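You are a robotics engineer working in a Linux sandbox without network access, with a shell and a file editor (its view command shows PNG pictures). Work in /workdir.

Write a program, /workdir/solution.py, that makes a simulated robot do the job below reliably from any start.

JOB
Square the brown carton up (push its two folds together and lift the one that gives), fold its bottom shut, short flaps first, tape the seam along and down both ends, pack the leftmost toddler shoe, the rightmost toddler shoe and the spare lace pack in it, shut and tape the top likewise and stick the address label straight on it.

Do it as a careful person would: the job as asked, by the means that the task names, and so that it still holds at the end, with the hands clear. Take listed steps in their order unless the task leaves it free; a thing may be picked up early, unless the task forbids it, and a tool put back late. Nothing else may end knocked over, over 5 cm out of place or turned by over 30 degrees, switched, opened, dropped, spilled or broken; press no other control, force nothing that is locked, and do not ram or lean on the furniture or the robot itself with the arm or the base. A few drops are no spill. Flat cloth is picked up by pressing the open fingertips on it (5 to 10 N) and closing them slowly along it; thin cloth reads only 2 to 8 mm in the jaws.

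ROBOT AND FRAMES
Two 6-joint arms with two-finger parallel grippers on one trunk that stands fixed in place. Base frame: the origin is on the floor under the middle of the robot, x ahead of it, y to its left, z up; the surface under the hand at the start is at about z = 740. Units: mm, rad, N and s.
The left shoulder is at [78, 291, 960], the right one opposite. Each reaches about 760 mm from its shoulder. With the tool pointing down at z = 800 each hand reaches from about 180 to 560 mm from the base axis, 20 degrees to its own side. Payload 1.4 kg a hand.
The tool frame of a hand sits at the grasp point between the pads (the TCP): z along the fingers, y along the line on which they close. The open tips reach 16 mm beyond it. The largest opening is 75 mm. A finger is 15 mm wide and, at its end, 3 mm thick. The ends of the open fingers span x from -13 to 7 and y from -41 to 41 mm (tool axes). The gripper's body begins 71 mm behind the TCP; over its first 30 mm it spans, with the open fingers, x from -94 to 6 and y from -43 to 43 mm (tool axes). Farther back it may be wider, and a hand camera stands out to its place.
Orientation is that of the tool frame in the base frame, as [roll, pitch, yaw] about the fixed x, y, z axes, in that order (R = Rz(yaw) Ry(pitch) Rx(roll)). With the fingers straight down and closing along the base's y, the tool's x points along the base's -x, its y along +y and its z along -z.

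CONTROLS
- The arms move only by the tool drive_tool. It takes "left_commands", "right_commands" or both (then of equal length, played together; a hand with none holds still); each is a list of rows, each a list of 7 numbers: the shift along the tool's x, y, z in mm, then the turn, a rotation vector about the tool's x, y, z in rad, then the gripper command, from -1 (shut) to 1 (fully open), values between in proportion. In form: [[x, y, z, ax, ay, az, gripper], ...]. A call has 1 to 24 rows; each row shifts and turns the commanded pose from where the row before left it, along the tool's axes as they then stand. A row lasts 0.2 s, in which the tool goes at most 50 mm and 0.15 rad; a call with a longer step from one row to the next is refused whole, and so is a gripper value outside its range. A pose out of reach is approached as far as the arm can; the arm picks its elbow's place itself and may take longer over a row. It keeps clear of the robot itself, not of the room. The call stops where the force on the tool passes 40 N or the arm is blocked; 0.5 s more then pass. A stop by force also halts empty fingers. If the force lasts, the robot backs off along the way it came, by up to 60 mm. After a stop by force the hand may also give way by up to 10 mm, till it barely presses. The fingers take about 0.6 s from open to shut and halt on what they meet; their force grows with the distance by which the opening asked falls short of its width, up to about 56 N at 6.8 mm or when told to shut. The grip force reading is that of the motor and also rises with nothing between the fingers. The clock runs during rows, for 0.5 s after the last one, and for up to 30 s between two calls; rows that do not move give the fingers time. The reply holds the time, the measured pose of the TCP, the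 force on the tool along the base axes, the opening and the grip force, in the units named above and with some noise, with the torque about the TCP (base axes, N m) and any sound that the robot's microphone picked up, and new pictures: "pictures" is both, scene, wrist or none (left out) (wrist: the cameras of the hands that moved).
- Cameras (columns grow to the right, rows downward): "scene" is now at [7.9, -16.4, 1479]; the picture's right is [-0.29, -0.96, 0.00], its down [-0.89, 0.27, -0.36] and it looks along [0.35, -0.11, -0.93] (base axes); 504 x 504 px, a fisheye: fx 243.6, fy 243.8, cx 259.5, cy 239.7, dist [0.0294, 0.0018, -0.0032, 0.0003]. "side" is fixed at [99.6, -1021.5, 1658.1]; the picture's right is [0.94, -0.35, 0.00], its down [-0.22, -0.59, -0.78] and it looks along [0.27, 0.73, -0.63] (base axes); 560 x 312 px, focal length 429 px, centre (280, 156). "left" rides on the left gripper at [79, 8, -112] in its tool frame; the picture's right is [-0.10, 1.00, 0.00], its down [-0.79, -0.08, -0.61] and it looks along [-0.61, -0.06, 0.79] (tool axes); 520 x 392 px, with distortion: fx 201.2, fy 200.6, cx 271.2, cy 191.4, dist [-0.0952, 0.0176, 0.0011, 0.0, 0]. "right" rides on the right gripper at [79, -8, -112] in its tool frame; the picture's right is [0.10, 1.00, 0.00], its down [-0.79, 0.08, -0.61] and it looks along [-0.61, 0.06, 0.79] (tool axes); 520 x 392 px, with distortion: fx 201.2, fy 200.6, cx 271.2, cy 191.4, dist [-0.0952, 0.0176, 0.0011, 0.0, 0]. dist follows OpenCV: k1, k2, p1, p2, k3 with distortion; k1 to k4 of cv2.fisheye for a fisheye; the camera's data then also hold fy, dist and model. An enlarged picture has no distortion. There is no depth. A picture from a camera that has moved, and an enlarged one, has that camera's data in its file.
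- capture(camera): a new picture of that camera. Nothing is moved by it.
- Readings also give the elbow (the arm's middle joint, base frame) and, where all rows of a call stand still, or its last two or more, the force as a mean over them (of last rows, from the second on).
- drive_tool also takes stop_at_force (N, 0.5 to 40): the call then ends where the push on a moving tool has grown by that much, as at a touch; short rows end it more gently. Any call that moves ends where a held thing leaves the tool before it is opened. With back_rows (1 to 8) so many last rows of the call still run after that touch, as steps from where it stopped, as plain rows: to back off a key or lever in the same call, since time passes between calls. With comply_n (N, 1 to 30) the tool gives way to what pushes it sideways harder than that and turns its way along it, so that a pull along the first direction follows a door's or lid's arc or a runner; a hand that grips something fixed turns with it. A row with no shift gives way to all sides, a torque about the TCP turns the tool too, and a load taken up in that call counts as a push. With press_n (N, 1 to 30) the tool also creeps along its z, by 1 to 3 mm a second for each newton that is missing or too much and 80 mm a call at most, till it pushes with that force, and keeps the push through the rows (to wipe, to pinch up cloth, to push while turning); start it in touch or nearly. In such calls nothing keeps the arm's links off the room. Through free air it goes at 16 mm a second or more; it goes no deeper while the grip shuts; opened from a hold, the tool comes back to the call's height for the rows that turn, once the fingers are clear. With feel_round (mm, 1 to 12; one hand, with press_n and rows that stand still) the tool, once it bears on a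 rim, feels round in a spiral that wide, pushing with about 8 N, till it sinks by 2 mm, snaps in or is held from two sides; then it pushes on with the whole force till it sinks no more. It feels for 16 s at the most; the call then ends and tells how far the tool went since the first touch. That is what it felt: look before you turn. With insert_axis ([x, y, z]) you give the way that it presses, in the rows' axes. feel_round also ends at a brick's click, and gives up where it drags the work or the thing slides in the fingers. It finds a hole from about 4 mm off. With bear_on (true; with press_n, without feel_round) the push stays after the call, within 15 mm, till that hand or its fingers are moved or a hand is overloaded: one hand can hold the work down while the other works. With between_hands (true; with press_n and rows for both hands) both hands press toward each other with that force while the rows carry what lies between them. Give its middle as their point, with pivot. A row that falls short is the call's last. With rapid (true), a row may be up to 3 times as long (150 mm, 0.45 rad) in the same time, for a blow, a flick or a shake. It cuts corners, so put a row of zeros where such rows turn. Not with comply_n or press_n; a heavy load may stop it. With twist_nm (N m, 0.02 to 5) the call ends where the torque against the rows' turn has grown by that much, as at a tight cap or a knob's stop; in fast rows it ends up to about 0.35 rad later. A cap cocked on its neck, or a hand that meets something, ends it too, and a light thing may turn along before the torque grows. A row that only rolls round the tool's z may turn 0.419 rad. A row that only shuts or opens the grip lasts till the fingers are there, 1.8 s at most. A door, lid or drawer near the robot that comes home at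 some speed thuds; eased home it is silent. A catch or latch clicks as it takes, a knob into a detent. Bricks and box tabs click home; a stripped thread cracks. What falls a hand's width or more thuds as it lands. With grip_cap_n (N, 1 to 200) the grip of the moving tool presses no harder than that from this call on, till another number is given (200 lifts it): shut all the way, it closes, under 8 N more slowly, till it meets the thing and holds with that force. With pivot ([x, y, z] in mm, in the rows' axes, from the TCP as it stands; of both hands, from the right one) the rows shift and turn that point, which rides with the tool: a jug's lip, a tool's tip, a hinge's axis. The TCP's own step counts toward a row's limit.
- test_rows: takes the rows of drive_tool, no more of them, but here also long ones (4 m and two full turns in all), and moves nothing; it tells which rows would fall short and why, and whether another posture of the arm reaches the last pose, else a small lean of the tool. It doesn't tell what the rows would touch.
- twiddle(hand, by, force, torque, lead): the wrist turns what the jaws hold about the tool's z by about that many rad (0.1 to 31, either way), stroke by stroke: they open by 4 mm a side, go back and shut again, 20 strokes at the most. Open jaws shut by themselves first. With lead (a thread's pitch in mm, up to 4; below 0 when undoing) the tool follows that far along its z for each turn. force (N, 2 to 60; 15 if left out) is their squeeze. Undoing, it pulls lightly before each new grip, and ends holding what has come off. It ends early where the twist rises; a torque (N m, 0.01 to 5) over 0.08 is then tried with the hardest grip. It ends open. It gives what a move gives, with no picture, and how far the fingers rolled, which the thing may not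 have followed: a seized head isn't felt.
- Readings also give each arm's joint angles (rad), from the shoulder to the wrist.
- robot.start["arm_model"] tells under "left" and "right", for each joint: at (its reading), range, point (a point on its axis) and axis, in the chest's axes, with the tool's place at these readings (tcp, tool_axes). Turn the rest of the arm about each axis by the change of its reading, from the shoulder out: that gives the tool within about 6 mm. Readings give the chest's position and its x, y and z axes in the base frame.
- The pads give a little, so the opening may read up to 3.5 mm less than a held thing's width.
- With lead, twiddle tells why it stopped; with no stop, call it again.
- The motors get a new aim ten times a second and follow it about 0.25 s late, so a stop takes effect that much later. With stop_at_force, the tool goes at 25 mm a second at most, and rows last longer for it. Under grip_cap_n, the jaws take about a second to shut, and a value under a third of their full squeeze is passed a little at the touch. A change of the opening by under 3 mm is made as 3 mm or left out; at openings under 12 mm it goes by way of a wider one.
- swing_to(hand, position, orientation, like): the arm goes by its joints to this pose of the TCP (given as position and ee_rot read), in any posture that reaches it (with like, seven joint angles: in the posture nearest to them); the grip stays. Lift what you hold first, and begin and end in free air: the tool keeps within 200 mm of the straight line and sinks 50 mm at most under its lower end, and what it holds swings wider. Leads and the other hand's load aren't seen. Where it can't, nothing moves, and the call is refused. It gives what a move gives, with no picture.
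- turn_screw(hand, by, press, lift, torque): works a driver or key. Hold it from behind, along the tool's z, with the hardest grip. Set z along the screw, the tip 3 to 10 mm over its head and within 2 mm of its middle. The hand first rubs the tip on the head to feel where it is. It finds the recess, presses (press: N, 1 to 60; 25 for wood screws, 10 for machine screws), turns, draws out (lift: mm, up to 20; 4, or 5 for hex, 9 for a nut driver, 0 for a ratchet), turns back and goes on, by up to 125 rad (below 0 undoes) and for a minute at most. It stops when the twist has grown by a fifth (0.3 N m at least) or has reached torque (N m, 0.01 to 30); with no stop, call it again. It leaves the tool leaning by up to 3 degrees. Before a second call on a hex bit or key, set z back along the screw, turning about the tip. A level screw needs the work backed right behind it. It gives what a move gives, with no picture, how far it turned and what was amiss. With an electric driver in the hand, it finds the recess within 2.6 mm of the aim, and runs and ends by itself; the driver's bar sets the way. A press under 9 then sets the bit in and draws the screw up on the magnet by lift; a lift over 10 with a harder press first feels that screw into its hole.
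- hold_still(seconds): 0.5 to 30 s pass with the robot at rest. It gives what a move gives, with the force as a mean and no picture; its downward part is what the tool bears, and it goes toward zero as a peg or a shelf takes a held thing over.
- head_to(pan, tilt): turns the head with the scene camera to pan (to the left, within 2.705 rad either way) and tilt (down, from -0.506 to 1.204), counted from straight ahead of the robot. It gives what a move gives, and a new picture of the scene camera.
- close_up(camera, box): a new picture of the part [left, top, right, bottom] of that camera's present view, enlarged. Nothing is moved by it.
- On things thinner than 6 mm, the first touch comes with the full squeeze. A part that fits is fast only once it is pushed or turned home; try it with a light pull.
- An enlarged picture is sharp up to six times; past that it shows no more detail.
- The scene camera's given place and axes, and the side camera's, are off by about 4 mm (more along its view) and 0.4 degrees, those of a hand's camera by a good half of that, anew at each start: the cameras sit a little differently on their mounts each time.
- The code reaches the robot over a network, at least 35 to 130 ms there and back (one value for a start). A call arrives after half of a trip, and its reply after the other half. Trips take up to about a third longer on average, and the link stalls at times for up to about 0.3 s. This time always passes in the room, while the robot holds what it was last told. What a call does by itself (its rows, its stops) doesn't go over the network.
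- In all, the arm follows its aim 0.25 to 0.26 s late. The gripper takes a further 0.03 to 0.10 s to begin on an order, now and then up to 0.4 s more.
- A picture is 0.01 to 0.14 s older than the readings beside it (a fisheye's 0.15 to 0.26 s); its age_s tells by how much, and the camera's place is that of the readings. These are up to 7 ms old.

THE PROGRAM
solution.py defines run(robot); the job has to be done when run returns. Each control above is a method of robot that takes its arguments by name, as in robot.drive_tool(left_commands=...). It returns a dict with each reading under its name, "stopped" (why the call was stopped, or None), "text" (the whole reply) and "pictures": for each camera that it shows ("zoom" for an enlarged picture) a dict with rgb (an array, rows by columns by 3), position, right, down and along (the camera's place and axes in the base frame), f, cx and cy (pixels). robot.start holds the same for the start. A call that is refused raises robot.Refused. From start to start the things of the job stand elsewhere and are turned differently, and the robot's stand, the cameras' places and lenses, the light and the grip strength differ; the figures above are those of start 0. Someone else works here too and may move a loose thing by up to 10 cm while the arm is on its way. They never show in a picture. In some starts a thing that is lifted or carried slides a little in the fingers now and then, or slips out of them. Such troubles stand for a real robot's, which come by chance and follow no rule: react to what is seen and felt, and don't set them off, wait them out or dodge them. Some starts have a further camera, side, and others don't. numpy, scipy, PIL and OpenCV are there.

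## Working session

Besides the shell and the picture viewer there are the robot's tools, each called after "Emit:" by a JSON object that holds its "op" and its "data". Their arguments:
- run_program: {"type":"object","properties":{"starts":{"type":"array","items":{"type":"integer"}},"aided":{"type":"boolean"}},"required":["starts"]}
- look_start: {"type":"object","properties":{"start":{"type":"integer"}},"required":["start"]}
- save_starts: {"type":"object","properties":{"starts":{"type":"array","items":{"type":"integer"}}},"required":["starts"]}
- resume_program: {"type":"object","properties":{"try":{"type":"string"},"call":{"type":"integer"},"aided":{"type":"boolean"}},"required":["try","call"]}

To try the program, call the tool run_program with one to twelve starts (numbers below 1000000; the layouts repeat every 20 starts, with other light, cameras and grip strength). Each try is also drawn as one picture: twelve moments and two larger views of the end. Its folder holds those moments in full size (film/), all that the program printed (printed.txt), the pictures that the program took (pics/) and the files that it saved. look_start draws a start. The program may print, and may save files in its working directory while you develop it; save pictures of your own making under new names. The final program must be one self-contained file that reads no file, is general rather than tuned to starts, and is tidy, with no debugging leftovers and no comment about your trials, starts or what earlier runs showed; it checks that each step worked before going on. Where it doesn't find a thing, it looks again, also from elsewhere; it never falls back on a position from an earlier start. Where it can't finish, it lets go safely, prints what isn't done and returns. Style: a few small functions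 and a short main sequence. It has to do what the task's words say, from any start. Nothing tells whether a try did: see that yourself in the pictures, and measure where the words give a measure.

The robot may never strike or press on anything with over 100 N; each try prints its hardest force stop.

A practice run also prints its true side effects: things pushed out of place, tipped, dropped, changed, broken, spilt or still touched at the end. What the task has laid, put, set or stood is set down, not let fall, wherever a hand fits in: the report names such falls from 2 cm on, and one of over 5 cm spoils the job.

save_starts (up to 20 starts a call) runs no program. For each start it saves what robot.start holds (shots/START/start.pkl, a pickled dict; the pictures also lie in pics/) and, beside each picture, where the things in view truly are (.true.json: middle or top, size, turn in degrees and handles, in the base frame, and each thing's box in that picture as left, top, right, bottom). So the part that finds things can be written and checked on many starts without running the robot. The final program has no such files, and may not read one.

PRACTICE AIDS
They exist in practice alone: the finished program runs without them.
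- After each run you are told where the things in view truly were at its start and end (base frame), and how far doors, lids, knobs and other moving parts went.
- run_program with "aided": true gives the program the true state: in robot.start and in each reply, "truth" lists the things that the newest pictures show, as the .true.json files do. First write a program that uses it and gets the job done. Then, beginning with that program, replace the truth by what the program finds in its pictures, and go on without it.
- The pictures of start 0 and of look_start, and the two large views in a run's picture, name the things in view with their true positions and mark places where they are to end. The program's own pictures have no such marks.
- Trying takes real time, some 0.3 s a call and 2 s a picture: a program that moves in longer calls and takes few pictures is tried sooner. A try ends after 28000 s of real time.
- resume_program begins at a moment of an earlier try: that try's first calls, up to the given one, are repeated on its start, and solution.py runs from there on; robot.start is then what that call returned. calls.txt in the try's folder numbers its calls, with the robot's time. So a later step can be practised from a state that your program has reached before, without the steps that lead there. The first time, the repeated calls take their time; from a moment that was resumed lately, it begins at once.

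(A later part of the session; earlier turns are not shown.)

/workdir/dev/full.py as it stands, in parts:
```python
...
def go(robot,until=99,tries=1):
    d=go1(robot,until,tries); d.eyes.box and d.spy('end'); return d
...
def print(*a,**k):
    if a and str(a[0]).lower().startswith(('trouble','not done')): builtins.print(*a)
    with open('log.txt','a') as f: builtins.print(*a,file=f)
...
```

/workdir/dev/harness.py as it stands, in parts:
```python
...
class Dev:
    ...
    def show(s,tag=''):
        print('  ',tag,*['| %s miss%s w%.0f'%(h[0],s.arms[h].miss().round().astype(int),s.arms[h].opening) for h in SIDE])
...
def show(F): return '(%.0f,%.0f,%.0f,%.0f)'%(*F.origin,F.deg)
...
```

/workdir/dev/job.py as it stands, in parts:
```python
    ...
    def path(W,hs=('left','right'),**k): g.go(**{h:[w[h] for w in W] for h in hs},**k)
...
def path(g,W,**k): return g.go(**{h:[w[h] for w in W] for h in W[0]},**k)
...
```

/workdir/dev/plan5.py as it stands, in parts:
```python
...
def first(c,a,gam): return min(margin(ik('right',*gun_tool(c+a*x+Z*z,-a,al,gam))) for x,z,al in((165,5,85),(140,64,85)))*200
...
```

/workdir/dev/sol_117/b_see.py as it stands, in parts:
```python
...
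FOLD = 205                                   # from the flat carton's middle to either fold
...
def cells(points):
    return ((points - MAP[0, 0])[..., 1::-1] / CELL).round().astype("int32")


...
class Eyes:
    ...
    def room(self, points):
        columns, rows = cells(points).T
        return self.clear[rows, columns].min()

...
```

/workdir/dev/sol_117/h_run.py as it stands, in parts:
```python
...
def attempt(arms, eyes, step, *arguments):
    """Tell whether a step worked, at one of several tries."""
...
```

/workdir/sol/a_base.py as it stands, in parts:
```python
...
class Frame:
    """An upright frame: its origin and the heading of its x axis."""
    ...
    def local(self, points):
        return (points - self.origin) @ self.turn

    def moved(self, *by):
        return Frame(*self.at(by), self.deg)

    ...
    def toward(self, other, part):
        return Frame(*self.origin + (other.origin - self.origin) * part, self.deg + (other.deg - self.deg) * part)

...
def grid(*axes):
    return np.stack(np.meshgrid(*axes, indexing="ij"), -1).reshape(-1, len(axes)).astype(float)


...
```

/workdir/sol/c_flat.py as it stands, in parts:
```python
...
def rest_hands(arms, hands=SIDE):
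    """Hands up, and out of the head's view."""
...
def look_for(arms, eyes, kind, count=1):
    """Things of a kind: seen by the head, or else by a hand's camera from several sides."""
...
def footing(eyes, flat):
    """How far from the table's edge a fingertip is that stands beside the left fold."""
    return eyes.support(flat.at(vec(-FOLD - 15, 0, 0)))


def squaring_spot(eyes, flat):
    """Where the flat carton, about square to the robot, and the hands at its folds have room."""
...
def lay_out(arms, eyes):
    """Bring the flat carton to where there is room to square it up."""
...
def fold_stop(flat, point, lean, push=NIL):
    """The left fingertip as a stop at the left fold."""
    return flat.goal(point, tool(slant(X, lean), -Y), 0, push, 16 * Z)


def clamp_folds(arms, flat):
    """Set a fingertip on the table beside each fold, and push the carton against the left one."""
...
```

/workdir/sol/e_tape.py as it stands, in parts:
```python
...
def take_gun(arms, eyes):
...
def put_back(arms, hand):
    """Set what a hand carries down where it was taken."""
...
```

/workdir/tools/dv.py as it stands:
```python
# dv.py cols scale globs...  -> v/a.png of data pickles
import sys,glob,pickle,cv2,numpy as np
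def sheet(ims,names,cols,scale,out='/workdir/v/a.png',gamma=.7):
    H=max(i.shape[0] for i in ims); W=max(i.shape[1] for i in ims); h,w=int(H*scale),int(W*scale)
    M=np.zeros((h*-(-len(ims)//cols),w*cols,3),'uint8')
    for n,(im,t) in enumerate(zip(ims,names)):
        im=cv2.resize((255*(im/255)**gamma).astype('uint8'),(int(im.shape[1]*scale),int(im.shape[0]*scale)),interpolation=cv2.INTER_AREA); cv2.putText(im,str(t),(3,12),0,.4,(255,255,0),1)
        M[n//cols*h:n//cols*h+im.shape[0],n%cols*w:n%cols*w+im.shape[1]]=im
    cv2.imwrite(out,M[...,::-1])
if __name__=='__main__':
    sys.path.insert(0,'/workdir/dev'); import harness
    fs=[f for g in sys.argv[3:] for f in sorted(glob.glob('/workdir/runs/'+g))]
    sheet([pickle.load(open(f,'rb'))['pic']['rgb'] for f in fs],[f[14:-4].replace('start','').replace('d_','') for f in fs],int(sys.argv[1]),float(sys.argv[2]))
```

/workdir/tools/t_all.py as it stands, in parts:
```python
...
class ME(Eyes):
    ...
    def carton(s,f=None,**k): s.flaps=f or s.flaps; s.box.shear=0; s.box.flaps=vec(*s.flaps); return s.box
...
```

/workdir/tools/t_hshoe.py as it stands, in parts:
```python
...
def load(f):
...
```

```bash
cd /workdir; sed -n 1,475p sol/b_see.py | grep -n "def \|^class " ; grep -n "def survey" -A48 sol/b_see.py
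```

```text
10:def block(x0, x1, y0, y1, z0, z1):
14:def drum(x, y, radius, *heights):
18:def on_flap(side, deg, out, along=0, off=0):
26:def carton_shape(height, shear, flaps):
43:def above(values, limit, blur):
48:class Picture:
51:    def __init__(self, data):
59:    def remount(self, error):
63:    def ride(self, hand, q, flaws, error):
69:    def hits(self, sights, heights):
74:    def table_colour(self, area):
83:    def balance(self, table):
87:    def pixels(self, points):
94:    def sample(self, layer, points):
97:    def cover(self, shape):
103:    def judge(self, looks):
108:    def fit(self, looks, shape, start, steps, trust=0, besides=()):
113:        def loss(free):
123:def like_carton(p):
127:def like_shoe(p):
136:def like_pack(p):
140:def like_label(p):
144:def like_bright(p):
149:def like_paper(p):
153:def like_red(p):
157:def like_tape(p):
179:def cells(points):
183:def search(picture, kind, allowed):
198:def around(point, within):
202:def placed(kind, *things):
206:def locate(picture, kind, allowed, count):
227:def fit_carton(picture, guess, flaps, turns=(0,)):
231:    def shape(x, y, deg, shear=0, *angles):
242:def mounting_error(picture):
252:    def misfit(error):
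258:def table_corner(picture, things, about):
278:def flat_edges(picture, flat, within):
290:def arm_flaws(hand, flat, views):
295:    def misfit(free):
307:class Eyes:
308:    def __init__(self, arms):
319:    def turn_head(self, pan):
323:    def robot_shape(self):
331:    def look(self, point, half):
340:    def find(self, kind, near, within, count=1, picture=None):
347:    def peek(self, hand, near):
355:    def carton_from(self, hand):
365:    def thing_from(self, hand, kind):
368:        def looks(p):
380:    def label_from(self, hand, label):
391:    def label_in(self, hold):
396:        def shape(x, y, deg, droop):
406:    def survey(self):
417:    def chart(self):
425:    def room(self, points):
429:    def support(self, points):
433:    def carton(self, flaps=None, least_match=0.66):
443:    def gaping(self):
450:    def roller(self):
454:        def place(points, along, across, deg):
465:    def tape_on(self, points):
474:def seen(*what):
406:    def survey(self):
407-        """Find where the table ends and where the leaflet stands."""
408-        things = np.array([thing.origin for kind in (SHOE, PACK, LABEL) for thing in self.places[kind.name]])
409-        self.corner = table_corner(self.look(vec(480, 100, TABLE), 115), things, self.places[FLAT.name][0].deg + 90)
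410-        print("   corner", *self.corner.origin.round(), round(self.corner.deg))
411-        WALLS[:] = [self.corner]
412-        picture = self.look(vec(580, -330, TABLE), 120)
413-        paper = (abs(picture.warm - 13) < 9) & (picture.light > 0) & ~picture.hidden
414-        self.leaflet = cv2.blur(picture.sample(paper, MAP), (9, 9)) > 0.42
415-        self.chart()
416-
417-    def chart(self):
418-        """Map how far each place of the table is from the leaflet and the things."""
419-        taken = self.leaflet.astype("uint8")
420-        for kind, shape in ((SHOE, SHOE.shape), (PACK, PACK.shape), (LABEL, [FEEDER]), (GUN, WHOLE_GUN)):
421-            for part in (thing.at(part) for thing in self.places[kind.name] for part in shape):
422-                cv2.fillConvexPoly(taken, cv2.convexHull(cells(part)), 1)
423-        self.clear = CELL * (cv2.distanceTransform(1 - taken, cv2.DIST_L2, 5) - cv2.distanceTransform(taken, cv2.DIST_L2, 5))
424-
425-    def room(self, points):
426-        columns, rows = cells(points).T
427-        return self.clear[rows, columns].min()
428-
429-    def support(self, points):
430-        """How far points are from the table's front edge."""
431-        return self.corner.local(points)[..., 0].min()
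432-
433-    def carton(self, flaps=None, least_match=0.66):
434-        """The squared carton's frame."""
435-        self.flaps = flaps or self.flaps
436-        for half, turns in ((95, [0]), (130, [-35, 0, 35])):
437-            box = fit_carton(self.look(self.box.origin + 30 * Z, half), self.box, self.flaps, turns)
438-            if box.match > least_match:
439-                self.box = box
440-                return box
441-        raise Trouble("the carton isn't as it should be")
442-
443-    def gaping(self):
444-        """Whether the carton's dark inside shows where the right flap should lie."""
445-        picture = self.look(self.box.origin + TOP * Z, 65)
446-        left, right = (np.median(picture.sample(picture.light, self.box.at(patch(x, x + 50, -50, 10, 50))[None])) for x in (-110, 50))
447-        print("   gaping", round(right - left))
448-        return right < left - 24
449-
450-    def roller(self):
451-        """Where the roller of the gun in the right hand is."""
452-        arm = self.arms.right
453-
454-        def place(points, along, across, deg):
```

```bash
cd /workdir; grep -n "stopped" runs/117_start368/calls.txt | cut -c1-260; sed -n '700,735p' runs/117_start368/calls.txt | cut -c1-200; tools/l 118_start302 'square' 'stand' | cut -c1-200 | head -70; tools/l 118_start362 'square' 'stand' | cut -c1-200 | head -80
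```

```text
700 1248.5 s drive_tool
701 1248.6 s close_up
702 1251.0 s drive_tool
703 1251.1 s capture
704 1251.3 s close_up
705 1253.5 s drive_tool
706 1253.6 s capture
707 1253.9 s close_up
708 1256.1 s drive_tool
709 1256.1 s capture
710 1256.4 s close_up
711 1258.8 s drive_tool
712 1258.8 s capture
713 1259.1 s close_up
714 1263.0 s drive_tool
715 1263.1 s capture
716 1263.3 s close_up
717 1266.9 s drive_tool
718 1268.7 s drive_tool
719 1268.7 s capture
720 1270.8 s drive_tool
721 1271.6 s drive_tool
722 1272.4 s drive_tool
723 1273.3 s drive_tool
724 1274.7 s drive_tool
725 1275.9 s drive_tool
726 1276.7 s drive_tool
727 1278.7 s drive_tool
728 1279.9 s drive_tool
729 1281.8 s drive_tool
730 1284.2 s drive_tool
731 1287.0 s drive_tool
732 1288.4 s drive_tool
733 1290.0 s drive_tool
734 1291.2 s drive_tool
735 1294.5 s drive_tool
== 3square_up: call 146 t282
 box 365 -244 876 -59 th74 bb-9
== 4stand_up: call 160 t312
== 3square_up: call 213 t430
 box 370 -246 876 -59 th76 bb-8
== 4stand_up: call 227 t460
```

```bash
cd /workdir; cat tools/l; ls runs/118_start302 | tail -12; tools/l 118_start302 '2calib' '3square' | cut -c1-200 | head -70; tools/l 118_start362 '2calib' '3square' | cut -c1-200 | head -80; sed -n '560,640p' runs/117_start368/calls.txt | awk '{printf "%s:%s:%s ", $1,$2,substr($4,1,5)}'
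```

```text
#!/bin/sh
# l run from to
sed -n "/$2/,/$3/p" /workdir/runs/$1/log.txt | sed "s/array(//g; s/[]()',[]/ /g; s/  */ /g; s/out of reach approached as far as the arm can: row [0-9]* //; s/\. / /g; s/ bb90//; s/ fb90//; s/ lb90//; s/ rb90//" | cut -c1-${W:-130}
d_406_box.pkl
d_409_near.pkl
d_418_box.pkl
d_425_roller.pkl
d_507_box.pkl
d_509_spy.pkl
film
film.png
log.txt
pics
printed.txt
solution.py
== 2calibrate: call 47 t63
 ! 103 stopped in row 6 left hand : the force on the tool passed its limit at 40 N the readings are from after the stop ; the comm
Trouble: stopped in row 6 left hand : the force on the tool passed its limit at 40 N the readings are from after the stop ; the co
# settle 4 -4 11 0 -1 1 
 span 16.5 -23.375284690372894
#fold l -218.0 82.0 110.9 b -127.0 164.0 69.1 -292 -2 206 19 4 145 -1.1 -0 0.8 -1.2 -0.1 -0.2 
#fold l -266.0 62.0 135.0 b -205.0 125.0 45.0 -292 -3 206 -57 -2 112 -1.1 0 0.8 -3.1 0.7 -9.6 
 box 306 -208 829 -96 th88 
== 3square_up: call 146 t282
== 2calibrate: call 50 t69
Trouble: the flat carton doesn t come free
Trouble: the fingertips aren t at the folds
 span 16.5 -24.404069311899377
#fold l -214.0 82.0 111.4 b -123.0 164.0 68.6 -287 0 205 23 4 146 -2.8 -0.3 1.4 -1 0.2 -0.1 
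#fold l -260.0 62.0 135.0 b -199.0 125.0 45.0 -287 0 205 -51 1 113 -2.8 -0.3 1.4 -3.2 0.6 -9.8 
 box 313 -213 829 -96 th88 
== 3square_up: call 213 t430
560:1029.3:drive 561:1029.4:close 562:1035.1:drive 563:1037.3:drive 564:1039.8:drive 565:1041.5:drive 566:1041.6:close 567:1042.7:drive 568:1044.4:drive 569:1045.8:drive 570:1047.2:drive 571:1048.2:drive 572:1049.6:drive 573:1050.8:drive 574:1053.0:drive 575:1053.8:drive 576:1054.8:drive 577:1055.5:drive 578:1056.3:drive 579:1057.1:drive 580:1057.9:drive 581:1059.2:drive 582:1060.9:drive 583:1062.9:drive 584:1064.5:drive 585:1066.1:drive 586:1067.7:drive 587:1071.4:drive 588:1073.4:drive 589:1074.5:drive 590:1075.3:drive 591:1076.1:drive 592:1081.3:drive 593:1083.1:drive 594:1084.9:drive 595:1086.6:drive 596:1088.4:drive 597:1090.2:drive 598:1092.0:drive 599:1093.8:drive 600:1095.6:drive 601:1097.4:drive 602:1099.5:drive 603:1101.3:drive 604:1102.5:drive 605:1103.5:drive 606:1104.6:drive 607:1107.1:drive 608:1108.2:drive 609:1109.5:drive 610:1111.4:drive 611:1112.7:drive 612:1113.9:drive 613:1114.9:drive 614:1116.1:drive 615:1119.8:drive 616:1124.6:drive 617:1128.0:drive 618:1133.4:drive 619:1134.8:drive 620:1137.2:drive 621:1139.2:drive 622:1140.5:drive 623:1142.2:drive 624:1146.0:drive 625:1148.2:drive 626:1149.6:drive 627:1151.2:drive 628:1152.0:drive 629:1155.3:drive 630:1156.3:swing 631:1156.3:close 632:1158.8:drive 633:1158.8:captu 634:1159.1:close 635:1161.3:drive 636:1161.4:captu 637:1161.7:close 638:1163.8:drive 639:1163.9:captu 640:1164.2:close 
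```

```bash
cd /workdir; tools/e <<'E'
sub(T,'''def tape(arms, eyes):''','''def stow_gun(arms, eyes):
    """Put the gun back; if it has slipped out on the way, pick it up again first."""
    if arms.right.source:
        if eyes.failures:
            take_gun(arms, eyes)
        put_back(arms, "right")


def tape(arms, eyes):''')
sub(T,'''    put_back(arms, "right")
    rest_hands(arms)
    eyes.carton(SHUT)''','''    if not attempt(arms, eyes, stow_gun):
        print("Not done: put the tape gun back")
    rest_hands(arms)
    eyes.carton(SHUT)''')
E
python3 tools/dv.py 4 0.7 '118_start362/d_0[05678]*flatcarton.pkl' '118_start362/d_1*flatcarton.pkl'; ls runs/118_start362/*flatcarton.pkl
```

```text
lint done
runs/118_start362/d_006_flatcarton.pkl
runs/118_start362/d_016_flatcarton.pkl
runs/118_start362/d_032_flatcarton.pkl
runs/118_start362/d_033_flatcarton.pkl
runs/118_start362/d_050_flatcarton.pkl
runs/118_start362/d_051_flatcarton.pkl
runs/118_start362/d_059_flatcarton.pkl
runs/118_start362/d_067_flatcarton.pkl
runs/118_start362/d_075_flatcarton.pkl
runs/118_start362/d_083_flatcarton.pkl
runs/118_start362/d_092_flatcarton.pkl
runs/118_start362/d_100_flatcarton.pkl
runs/118_start362/d_118_flatcarton.pkl
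runs/118_start362/d_128_flatcarton.pkl
runs/118_start362/d_137_flatcarton.pkl
runs/118_start362/d_146_flatcarton.pkl
runs/118_start362/d_155_flatcarton.pkl
runs/118_start362/d_164_flatcarton.pkl
runs/118_start362/d_182_flatcarton.pkl
runs/118_start362/d_192_flatcarton.pkl
```

View /workdir/v/a.png

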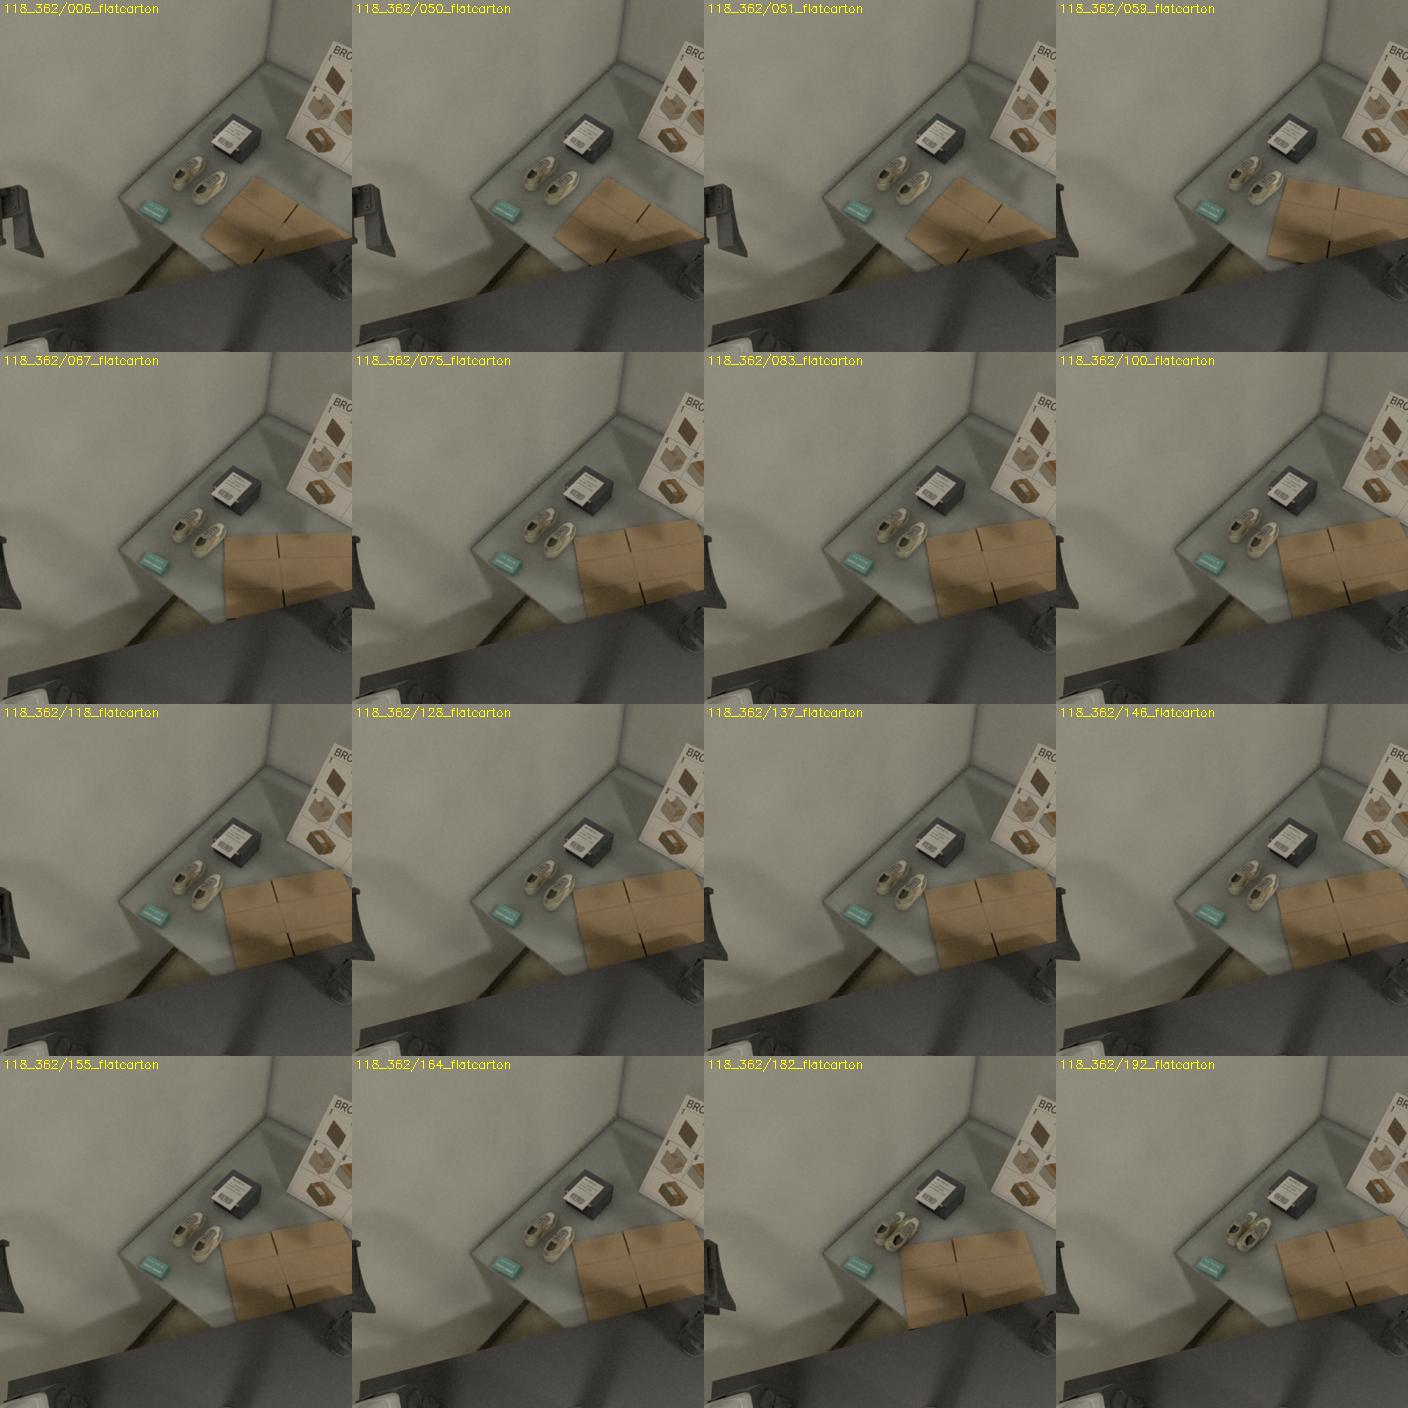

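```bash
cd /workdir; cat tools/t_spot.py; cat dev/full.py | head -120
```

```text
import sys; sys.path.insert(0,'/workdir/dev')
from mock import *
LH=patch(-FOLD - 100, -FOLD, 0, 85); RH=patch(FOLD, FOLD + 20, -12, 40)
for k in range(20):
    e=TruthEyes(None); e.layout(k); f=Frame(*LAY[k]['flat'][0][:2],740,LAY[k]['flat'][0][2]); o=[]
    def rooms(spot): return (e.room(spot.at(FLAT_AREA)), e.room(spot.at(LH)),e.room(spot.at(RH)), min(e.room(f.toward(spot, part).at(FLAT_AREA)) for part in np.linspace(0.15, 1, 7)),spot.at([FOLD+20,-100,0])[0]-165, spot.at([150,-136,0])[0]-160)
    for psi in(-90,-98,-106):
        s=max((Frame(x,y,740,psi) for x,y in grid(range(300,421,8),range(-370,-60,8))),key=lambda s:min(25,*rooms(s))-f.apart(s)/100)
        o+=['%d,%d:%4d%4d%4d%4d%4d%4d |'%(*s.origin[:2],*rooms(s))]
    print('%2d %4d'%(k,f.deg),*o)
from harness import *
import time
from t_carton import loadpic
NAMES={'shoe':('toddler shoe',90),'lace pack':('spare lace pack',0),'label':('address label',90),'tape gun':('red tape gun',0)}
def true_box(truth,z):
    T={t['name']:t for t in truth or []}; C={}; A=[]; B=[]
    g=lambda n:T.get('brown carton'+n)
    ax=[vec(*g(' %s wall'%n)['axis']) for n in('right','back','left') if g(' %s wall'%n)]
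    ax=unit(np.mean(ax,0)) if ax else -X if z==ON_SIDE else Z*np.sign(z-830)
    for n,L,k,h in(('front',A,1,51),('right',B,1,46.6),('back',A,-1,51),('left',B,-1,46.6)):
        w=g('' if n=='front' else ' %s wall'%n)
        for e,sg in(('bottom',1),('top',-1)):
            f=g(' %s %s flap'%(n,e))
            if f: L.append(-k*sg*vec(*f['axis'])); C[n]=vec(*f['pivot'])-sg*h*ax
        if w:
            C[n]=vec(*w['centre'])
            if 'pivot' in w and not L: L.append(k*unit(C[n]-w['pivot']))
    if not C or not(A or B): return None
    a=unit(C['right']-C['left']) if 'left' in C and 'right' in C else unit(np.mean(A,0)) if A else np.cross(np.mean(B,0),ax)
    b=unit(C['back']-C['front']) if 'back' in C and 'front' in C else unit(np.mean(B,0)) if B else np.cross(ax,a)
    c=np.mean([C[n]-o for n,o in(('right',121*a),('left',-121*a),('back',86*b),('front',-86*b)) if n in C],0)
    now={''.join(w[0] for w in n.split()[2:4]):t['now'] for n,t in sorted(T.items()) if 'now' in t and 'flap' in n}
    return dict(c=c,a=a,b=b,ax=ax,now=now)
def box_text(t): return '(%.0f,%.0f,%.0f,%.0f) th%.0f '%(*t['c'],wrap(bearing(t['a'])+60,180)-60,np.degrees(np.arccos(t['a']@t['b'])))+' '.join('%s%.0f'%kv for kv in t['now'].items() if abs(kv[1])>3.5)
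class Dev2(Dev):
    def __init__(s,robot):
        s.tap=Tap(robot); s.arms=Arms(s.tap); s.v={}; S.seen=s.seen; S.spy=s.spy; s.said=None
        if robot.start['time']==0: s.eyes=Eyes(s.arms); return
        s.eyes=Eyes.__new__(Eyes); s.eyes.arms=s.arms; s.eyes.tables={h:[Picture(loadpic('/workdir/runs/093_start23/pics/000_%s.png'%h)).table_colour(MAP[105:205, 90:240])]*7 for h in SIDE}
        for f in sorted(glob.glob('/workdir/runs/*%s/ck_*.pkl'%os.environ.get('CK','')),key=os.path.getmtime)[::-1]:
            with open(f,'rb') as h:
                d=key(robot.start)-pickle.load(h)
                if -3<d[0]<9 and abs(d[1:]).max()<4:
                    s.tap.n,s.arms.left,s.arms.right,e,s.v=pickle.load(h); s.eyes.__dict__.update(e); WALLS[:]=[e['corner']] if 'corner' in e else []; print('resumed',f[14:]); return
        raise SystemExit('no checkpoint')
    def keep(s,tag,**more):
        r=s.tap.pic
        pickle.dump(dict(pic=next(iter(r['pictures'].values())),truth=r.get('truth'),arms={h:(s.arms[h].tcp,s.arms[h].turn,s.arms[h].opening) for h in SIDE},ride={h:(s.arms[h].angles,s.arms[h].flaws,s.eyes.errors[h],s.eyes.tables[h]) for h in SIDE},**more),open('d_%03d_%s.pkl'%(s.tap.n,tag.replace(' ','')),'wb'))
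    def seen(s,name,p,F,score,match):
        T=s.tap.pic.get('truth') or []; q='' if score>.7 and match>(.8 if name=='carton' else .65) else ' q%.2f/%.2f'%(score,match); cam=next(iter(s.tap.pic['pictures']))[0]
        if name=='carton':
            t=true_box(T,F.origin[2]); s.keep('box',**(t or {}))
            if not t: print('   box?',show(F),F.flaps.round(),q); return
            e=-F.local(t['c'])[:2]; da=wrap(F.deg-bearing(t['a']),180); txt=box_text(t)+(' ERR %s %.0f'%(e.round(),da) if abs(e).max()>6 or abs(da)>2 else '')+q
            if txt!=s.said: print('   box',txt)
            s.said=txt
        elif name=='held': s.keep('held',F=F); print('   held',F[0].round(1),'%.2f'%match)
        elif name=='near': s.keep('near'); print('   near',F.round(),'%.2f'%match)
        elif name=='roller':
            g=[t for t in T if t['name']=='red tape gun']; A=s.arms.right; G=A.turn@GUN_GRASP.T; r=F
            if g:
                c,h=vec(*g[0]['centre']),vec(*g[0]['handles'][0]); u=unit(h-c); v=unit(np.cross(G[:,2],u)); u0=unit(vec(-93.3,-17.4,0)); r=c+u*(ROLLER@u0)+v*(ROLLER@np.cross(Z,u0))
            s.keep('roller',p=r); print('   roller off %.0f err %.0f m%.2f'%((F-A.place(in_hand(ROLLER)))@G[:,2],(F-r)@G[:,2],match))
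        else:
            s.keep(name,F=(*F.origin,F.deg)); n,o=NAMES.get(name,(None,0)); L=[t for t in T if t['name']==n]
            if not L: q and print('  ',cam,name,show(F),q); return
            t=min(L,key=lambda t:np.hypot(*F.local(vec(*t['centre']))[:2])); e=vec(*-F.local(vec(*t['centre']))[:2],wrap(F.deg-t['yaw']-o,180))
            if cam!='z' or q or abs(e).max()>10: print('  ',cam,name,'err',e.round(),q)
    def spy(s,tag):
        if tag in('left','right'): s.tap.capture(camera=tag); s.keep(tag); return
        if tag=='flat':
            F=s.eyes.places[FLAT.name][0]; s.eyes.look(F.origin,100); s.keep('fold'); T={t['name'][13:]:t for t in s.tap.pic.get('truth') or []}
            print('#fold',[(n[0],*F.local(vec(*T[n]['centre'])).round().tolist()[::2],T[n].get('now')) for n in('left wall','back wall') if n in T],*[F.local(s.arms[h].place(16*Z)).round() for h in SIDE],*[(s.arms[h].goal.push+s.arms[h].strain())@F.turn for h in SIDE]); return
        if not s.eyes.box: return
        s.eyes.look(s.eyes.box.origin+30*Z,75); T=s.tap.pic.get('truth'); t=true_box(T,s.eyes.box.origin[2]); s.keep('spy',**(t or {}))
        if not t: return
        if tag=='packed':
            F=Frame(*t['c'],wrap(bearing(t['a'])+60,180)-60); print('    in box',[(*F.local(vec(*x['centre'])).round().astype(int).tolist(),x['tilt']) for x in T if x['name'] in('toddler shoe','spare lace pack')])
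        elif tag=='turn': print('    > c',t['c'].round(),'phi %.0f'%np.degrees(np.arctan2(-t['a'][2],t['a']@heading(-50))),'b %.0f'%(57*t['b'][2]))
        elif tag=='label':
            F=Frame(*t['c'],wrap(bearing(t['a'])+60,180)-60); print('    label',[(*F.local(vec(*x['centre'])).round().astype(int).tolist(),round(wrap(x['yaw']+90-F.deg,180)),x['tilt'],x['foot_top_z']) for x in T if x['name']=='address label'])
        else: print('    >',box_text(t))
def go(robot,until=99,tries=1):
    d=go1(robot,until,tries); d.eyes.box and d.spy('end'); return d
def go1(robot,until=99,tries=1):
    d=Dev2(robot)
    for i in range(d.v.get('next',0),min(len(STEPS),until+1)):
        try:
            d.eyes.failures=0
            if tries==1: STEPS[i][1](d.arms,d.eyes,*STEPS[i][2:])
            elif not attempt(d.arms,d.eyes,*STEPS[i][1:]): raise Trouble('gave up')
        except Trouble as t: print('TROUBLE',t); return d
        d.v['next']=i+1; d.mark('%d%s'%(i,STEPS[i][1].__name__))
    return d
import builtins,harness
def print(*a,**k):
    if a and str(a[0]).lower().startswith(('trouble','not done')): builtins.print(*a)
    with open('log.txt','a') as f: builtins.print(*a,file=f)
def hush(): S.print=harness.print=print; S.log=lambda *a:a!=('settle',) and print('#',*a)
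if 'solution.py' not in os.listdir('.') or os.getcwd()=='/workdir': print=builtins.print
else: hush()
```

```bash
cd /workdir; cat > tools/t_spot2.py <<'E'
import sys; sys.path.insert(0,'/workdir/dev')
from full import *
import cv2
ims=[]
for run in sys.argv[1:]:
    with open('/workdir/runs/%s/ck_2calibrate.pkl'%run,'rb') as h:
        pickle.load(h); n,l,r,e,v=pickle.load(h)
    eyes=Eyes.__new__(Eyes); eyes.__dict__.update(e)
    flat=eyes.places[FLAT.name][0]
    def rooms(spot): return np.round((*[eyes.room(spot.at(area)) for area in (FLAT_AREA, *FOLD_HANDS)], spot.at(FLAT_AREA)[:, 0].min() - 166, footing(eyes, spot) - 30, min(eyes.room(flat.toward(spot, part).at(FLAT_AREA)) for part in np.linspace(0.15, 1, 7))))
    s=squaring_spot(eyes,flat); print(run,show(flat),show(s),rooms(s))
    for x,y,d in ((308,-298,-90),(308,-306,-90),(312,-298,-90),(312,-290,-90),(308,-290,-90),(316,-290,-90),(316,-282,-90),(328,-298,-95),(340,-298,-100)):
        print('   ',x,y,d,rooms(Frame(x,y,740,d)))
    for f in sorted(glob.glob('/workdir/runs/%s/d_*_flatcarton.pkl'%run))[5:]:
        d=pickle.load(open(f,'rb')); print(f[-18:-15],np.round(d['F']).astype(int)[[0,1,3]],end=' ')
    print()
    im=np.dstack([(eyes.clear>0)*255]*3).astype('uint8')
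    for F,c in ((flat,(0,150,0)),(s,(0,0,255))):
        cv2.polylines(im,[cv2.convexHull(cells(F.at(FLAT_AREA)))],True,c)
    for A in FOLD_HANDS: cv2.polylines(im,[cv2.convexHull(cells(s.at(A)))],True,(255,0,0))
    ims.append(cv2.resize(im,None,fx=2,fy=2,interpolation=cv2.INTER_NEAREST))
cv2.imwrite('/workdir/v/a.png',np.hstack(ims))
E
python3 tools/t_spot2.py 118_start362 118_start302; ls -d runs/*/ck_2calibrate.pkl | tail -30 | tr '\n' ' '
```

```text
118_start362 (220,-244,740,-142) (316,-306,740,-90) [-17.   8.  22.  14.  85. -17.]
    308 -298 -90 [-13.  16.  32.   6.  74. -17.]
    308 -306 -90 [-11.  16.  26.   6.  81. -14.]
    312 -298 -90 [-17.  12.  30.  10.  77. -20.]
    312 -290 -90 [-20.  13.  38.  10.  70. -26.]
    308 -290 -90 [-17.  17.  39.   6.  68. -22.]
    316 -290 -90 [-23.   9.  35.  14.  73. -28.]
    316 -282 -90 [-26.   8.  40.  14.  67. -28.]
    328 -298 -95 [-18. -17.  29.   9.  99. -22.]
    340 -298 -100 [-23. -29.  35.   4. 120. -23.]
051 [ 220 -246 -143] 059 [ 263 -273 -117] 067 [ 278 -292 -102] 075 [ 303 -304  -94] 083 [ 306 -304  -93] 092 [ 307 -304  -92] 100 [ 309 -305  -92] 118 [ 309 -305  -92] 128 [ 309 -305  -92] 137 [ 309 -305  -92] 146 [ 310 -305  -92] 155 [ 310 -305  -91] 164 [ 311 -304  -91] 182 [ 302 -217  -95] 192 [ 319 -313  -88] 
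118_start302 (218,-245,740,-143) (316,-306,740,-90) [-20.   8.  17.  14.  89. -20.]
    308 -298 -90 [-17.  17.  26.   6.  78. -20.]
    308 -306 -90 [-13.  16.  20.   6.  84. -14.]
    312 -298 -90 [-20.  13.  26.  10.  80. -22.]
    312 -290 -90 [-23.  12.  34.  10.  74. -26.]
    308 -290 -90 [-20.  16.  34.   6.  72. -22.]
    316 -290 -90 [-26.   8.  30.  14.  76. -28.]
    316 -282 -90 [-26.   8.  34.  14.  70. -26.]
    328 -298 -95 [-20. -18.  23.   9. 102. -20.]
    340 -298 -100 [-20. -26.  29.   4. 123. -22.]
048 [ 218 -245 -143] 056 [ 264 -275 -116] 064 [ 299 -304  -93] 072 [ 303 -304  -92] 082 [ 305 -305  -91] 090 [ 308 -305  -91] 098 [ 308 -305  -91] 116 [ 306 -306  -90] 124 [ 309 -305  -90] 
runs/111_start253/ck_2calibrate.pkl runs/111_start254/ck_2calibrate.pkl runs/114_start262/ck_2calibrate.pkl runs/114_start263/ck_2calibrate.pkl runs/114_start264/ck_2calibrate.pkl runs/114_start265/ck_2calibrate.pkl runs/114_start269/ck_2calibrate.pkl runs/114_start272/ck_2calibrate.pkl runs/114_start273/ck_2calibrate.pkl runs/114_start274/ck_2calibrate.pkl runs/114_start277/ck_2calibrate.pkl runs/114_start284/ck_2calibrate.pkl runs/114_start287/ck_2calibrate.pkl runs/114_start293/ck_2calibrate.pkl runs/115_start302/ck_2calibrate.pkl runs/115_start304/ck_2calibrate.pkl runs/115_start305/ck_2calibrate.pkl runs/115_start309/ck_2calibrate.pkl runs/115_start310/ck_2calibrate.pkl runs/115_start311/ck_2calibrate.pkl runs/115_start312/ck_2calibrate.pkl runs/115_start313/ck_2calibrate.pkl runs/115_start315/ck_2calibrate.pkl runs/115_start316/ck_2calibrate.pkl runs/115_start329/ck_2calibrate.pkl runs/115_start332/ck_2calibrate.pkl runs/118_start302/ck_2calibrate.pkl runs/118_start362/ck_2calibrate.pkl runs/118_start365/ck_2calibrate.pkl runs/118_start369/ck_2calibrate.pkl 
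```

View /workdir/v/a.png

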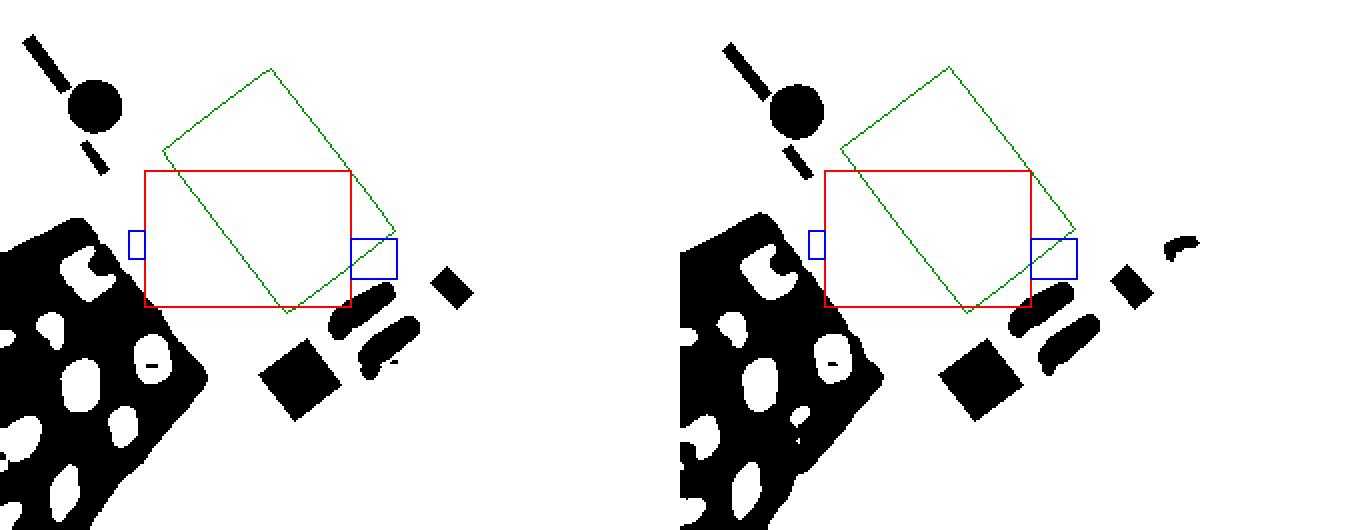

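```bash
cd /workdir; cat > tools/t_spot3.py <<'E'
import sys; sys.path.insert(0,'/workdir/dev')
from full import *
done={}
for f in sorted(glob.glob('/workdir/runs/1[01]*/ck_3square_up.pkl'))[::-1]:
    run=f.split('/')[3]; k=int(run.split('start')[1])%20
    if done.get(k,0)>=2: continue
    try:
        with open(f,'rb') as h:
            pickle.load(h); n,l,r,e,v=pickle.load(h)
        eyes=Eyes.__new__(Eyes); eyes.__dict__.update(e)
        flat=eyes.places[FLAT.name][0]
        done[k]=done.get(k,0)+1
        print(k,run,show(flat),[round(float(eyes.room(flat.at(a)))) for a in (FLAT_AREA,*FOLD_HANDS)],round(flat.at(FLAT_AREA)[:,0].min()),len(glob.glob(f[:-17]+'d_*flatcarton.pkl')))
    except Exception as x: print(k,run,x)
E
python3 tools/t_spot3.py | sort -n
```

```text
0 100_start140 (316,-228,740,-87) [29, 14, 14] 171 7
0 105_start200 (317,-232,740,-89) [38, 20, 9] 178 11
1 104_start181 (366,-208,740,-86) [35, 64, 26] 217 8
1 105_start201 (374,-218,740,-86) [30, 60, 23] 223 8
2 118_start302 (309,-305,740,-90) [-13, 16, 20] 173 14
2 118_start362 (319,-313,740,-88) [-26, 16, 14] 176 20
3 104_start183 (334,-139,740,-90) [41, 20, 20] 197 9
3 114_start263 (329,-134,740,-90) [38, 24, 26] 193 7
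4 114_start284 (324,-236,740,-94) [13, 80, 21] 175 9
4 115_start304 (328,-243,740,-96) [14, 61, 20] 171 9
5 115_start305 (312,-331,740,-89) [8, 36, 42] 171 10
5 118_start365 (315,-331,740,-92) [-6, 12, 50] 171 9
6 105_start206 (308,-242,740,-90) [26, 16, 21] 171 9
6 110_start226 (313,-250,740,-90) [26, 11, 13] 177 9
7 104_start187 (319,-223,740,-88) [39, 76, 61] 176 8
7 114_start287 (312,-219,740,-88) [43, 84, 60] 171 8
9 115_start309 (387,-227,740,-94) [8, -6, 23] 236 8
9 115_start329 (387,-226,740,-92) [4, 65, 26] 245 8
10 105_start210 (328,-77,740,-88) [14, 38, -8] 184 7
10 115_start310 (321,-72,740,-90) [14, 32, -6] 185 8
11 110_start231 (322,-304,740,-93) [43, 76, 50] 177 9
11 115_start311 (320,-301,740,-93) [28, 77, 56] 172 9
12 115_start312 (403,-156,740,-100) [22, 68, 26] 232 9
12 115_start332 (396,-166,740,-92) [20, 66, 61] 254 8
13 114_start293 (328,-129,740,-89) [20, 24, 69] 187 8
13 115_start313 (332,-123,740,-89) [21, 16, 66] 194 8
14 110_start234 (324,-147,740,-91) [28, 9, 67] 184 7
14 114_start274 (324,-150,740,-90) [28, 14, 66] 187 7
15 104_start195 (333,-152,740,-87) [48, 35, 36] 186 7
15 115_start315 (332,-149,740,-87) [44, 34, 36] 186 7
16 105_start216 (322,-193,740,-87) [4, -9, 53] 174 7
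16 115_start316 (316,-200,740,-93) [9, -8, 55] 170 8
17 103_start177 (393,-189,740,-89) [44, 26, 61] 254 6
17 114_start277 (393,-188,740,-88) [49, 23, 57] 252 7
18 104_start198 (315,-116,740,-89) [29, 26, 77] 176 8
19 104_start199 (347,-171,740,-100) [8, 9, 32] 178 8
```

```bash
cd /workdir; cat > tools/t_spot4.py <<'E'
import sys; sys.path.insert(0,'/workdir/dev')
from full import *
for f in sys.argv[1:]:
    d=pickle.load(open('/workdir/runs/'+f+'_flatcarton.pkl','rb')); F=Frame(*d['F'])
    g=fold_stop(F,vec(-FOLD-15,0,0),37); tcp=g.point-g.turn@g.at
    body=F.local(tcp+grid([-94,6],[-43,43],[-71,-101])@g.turn.T); 
    print(f,show(F),'low body corners',[p.round().tolist() for p in body if p[2]<75])
    for t in d['truth']:
        if t['name']=='toddler shoe':
            S_=Frame(*t['centre'],t['yaw']+90); print('   shoe',F.local(S_.origin).round(),[F.local(S_.at(vec(k*t['size'][1]/2,0,0))).round()[:2] for k in(-1,1)],t['size'],t.get('foot_top_z'))
E
python3 tools/t_spot4.py 118_start362/d_051 118_start362/d_164 118_start362/d_192 118_start302/d_098 118_start302/d_124; sed -n '164,172p' runs/118_start362/calls.txt; sed -n '98,105p' runs/118_start302/calls.txt; grep -n "^SHOE\|^FOLD" sol/b_see.py
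```

```text
118_start362/d_051 (220,-246,740,-143) low body corners [[-307.0, 94.0, 44.0], [-325.0, 94.0, 68.0], [-307.0, -6.0, 44.0], [-325.0, -6.0, 68.0]]
   shoe [-379.    8.   31.] [array([-375.,  -63.]), array([-382.,   80.])] [54.0, 143.0, 63.0] [740.0, 803.0]
   shoe [-290.    8.   31.] [array([-294.,  -63.]), array([-285.,   80.])] [54.0, 143.0, 63.0] [740.0, 803.0]
118_start362/d_164 (311,-304,740,-91) low body corners [[-307.0, 94.0, 44.0], [-325.0, 94.0, 68.0], [-307.0, -6.0, 44.0], [-325.0, -6.0, 68.0]]
   shoe [-286.  209.   31.] [array([-340.,  162.]), array([-232.,  256.])] [54.0, 143.0, 63.0] [740.0, 803.0]
   shoe [-239.  141.   31.] [array([-291.,   91.]), array([-188.,  191.])] [54.0, 143.0, 63.0] [740.0, 803.0]
118_start362/d_192 (319,-313,740,-88) low body corners [[-307.0, 94.0, 44.0], [-325.0, 94.0, 68.0], [-307.0, -6.0, 44.0], [-325.0, -6.0, 68.0]]
   shoe [-287.  223.   31.] [array([-344.,  180.]), array([-230.,  266.])] [54.0, 143.0, 63.0] [740.0, 803.0]
   shoe [-251.  174.   40.] [array([-310.,  133.]), array([-193.,  215.])] [54.0, 143.0, 63.0] [737.0, 824.0]
118_start302/d_098 (308,-305,740,-91) low body corners [[-307.0, 94.0, 44.0], [-325.0, 94.0, 68.0], [-307.0, -6.0, 44.0], [-325.0, -6.0, 68.0]]
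   shoe [-284.  215.   31.] [array([-338.,  169.]), array([-230.,  262.])] [54.0, 143.0, 63.0] [740.0, 803.0]
   shoe [-239.  146.   31.] [array([-291.,   96.]), array([-187.,  195.])] [54.0, 143.0, 63.0] [740.0, 803.0]
118_start302/d_124 (309,-305,740,-90) low body corners [[-307.0, 94.0, 44.0], [-325.0, 94.0, 68.0], [-307.0, -6.0, 44.0], [-325.0, -6.0, 68.0]]
   shoe [-281.  218.   31.] [array([-336.,  172.]), array([-226.,  263.])] [54.0, 143.0, 63.0] [740.0, 803.0]
   shoe [-241.  146.   31.] [array([-297.,  101.]), array([-186.,  190.])] [54.0, 143.0, 63.0] [740.0, 803.0]
164 310.5 s close_up
165 314.0 s drive_tool
166 315.6 s drive_tool
167 316.5 s drive_tool
168 317.3 s drive_tool
169 320.1 s drive_tool
170 325.5 s drive_tool
171 326.9 s drive_tool
172 329.2 s drive_tool
98 174.2 s close_up
99 177.7 s drive_tool
100 179.2 s drive_tool
101 180.0 s drive_tool
102 180.8 s drive_tool
103 182.5 s drive_tool
104 184.5 s drive_tool
105 185.9 s drive_tool
163:FOLD = 205                                   # from the flat carton's middle to either fold
165:SHOE = Kind("shoe", like_shoe, [np.r_[drum(-50, 0, 21, 3, 20), drum(22, 0, 27, 3, 20), drum(52, 0, 19, 8, 25),
```

```bash
cd /workdir; tools/e <<'E'
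sub(C,'''    flat = clamp_folds(arms, lay_out(arms, eyes))
''','''    flat = lay_out(arms, eyes)
    nearer = np.clip(-2 * eyes.room(flat.at(FLAT_AREA)), 0, 22)       # the hands keep off what the carton has pushed aside
    flat = clamp_folds(arms, flat.moved(0, -nearer, 0))
''')
sub(C,"flat.moved(last - 85, 0, ON_SIDE - TABLE)","flat.moved(last - 85, nearer, ON_SIDE - TABLE)")
sub(C,'''    for _ in range(7):
        rest_hands(arms)
        flat = look_for(arms, eyes, FLAT)''','''    for nearest in (170, 170, 170, 170, 167, 164, 164):       # to the robot, whose plate the flaps have to clear
        rest_hands(arms)
        flat = look_for(arms, eyes, FLAT)''')
sub(C,"[:, 0].min() > 170 and","[:, 0].min() > nearest and")
E
timeout 550 python3 tools/t_all.py 9,19 2 5 8 0 13 2>&1 | tail -30; timeout 100 python3 tools/t_all.py 3 2 5 2>&1 | tail; cat > solution.py <<'E'
import sys; sys.path.insert(0,'/workdir/dev')
from full import *
def run(robot): go(robot,4,3)
E
```

```text
lint done
2/9 mast 0@19 | 
5/9 mast 0@19 lean-r 8@22 | 5/19 lean-r 8@29 | 

0/9 lean-r 9@17 | 
13/9 lean-r 11@21 | 13/19 lean-r 11@28 | 
2/3 (316,-298,740,-90) owncam-r 5@0 lean-r 10@27 | 
5/3 (316,-330,740,-90) lean-l 9@12 lean-r 10@27 | 
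```

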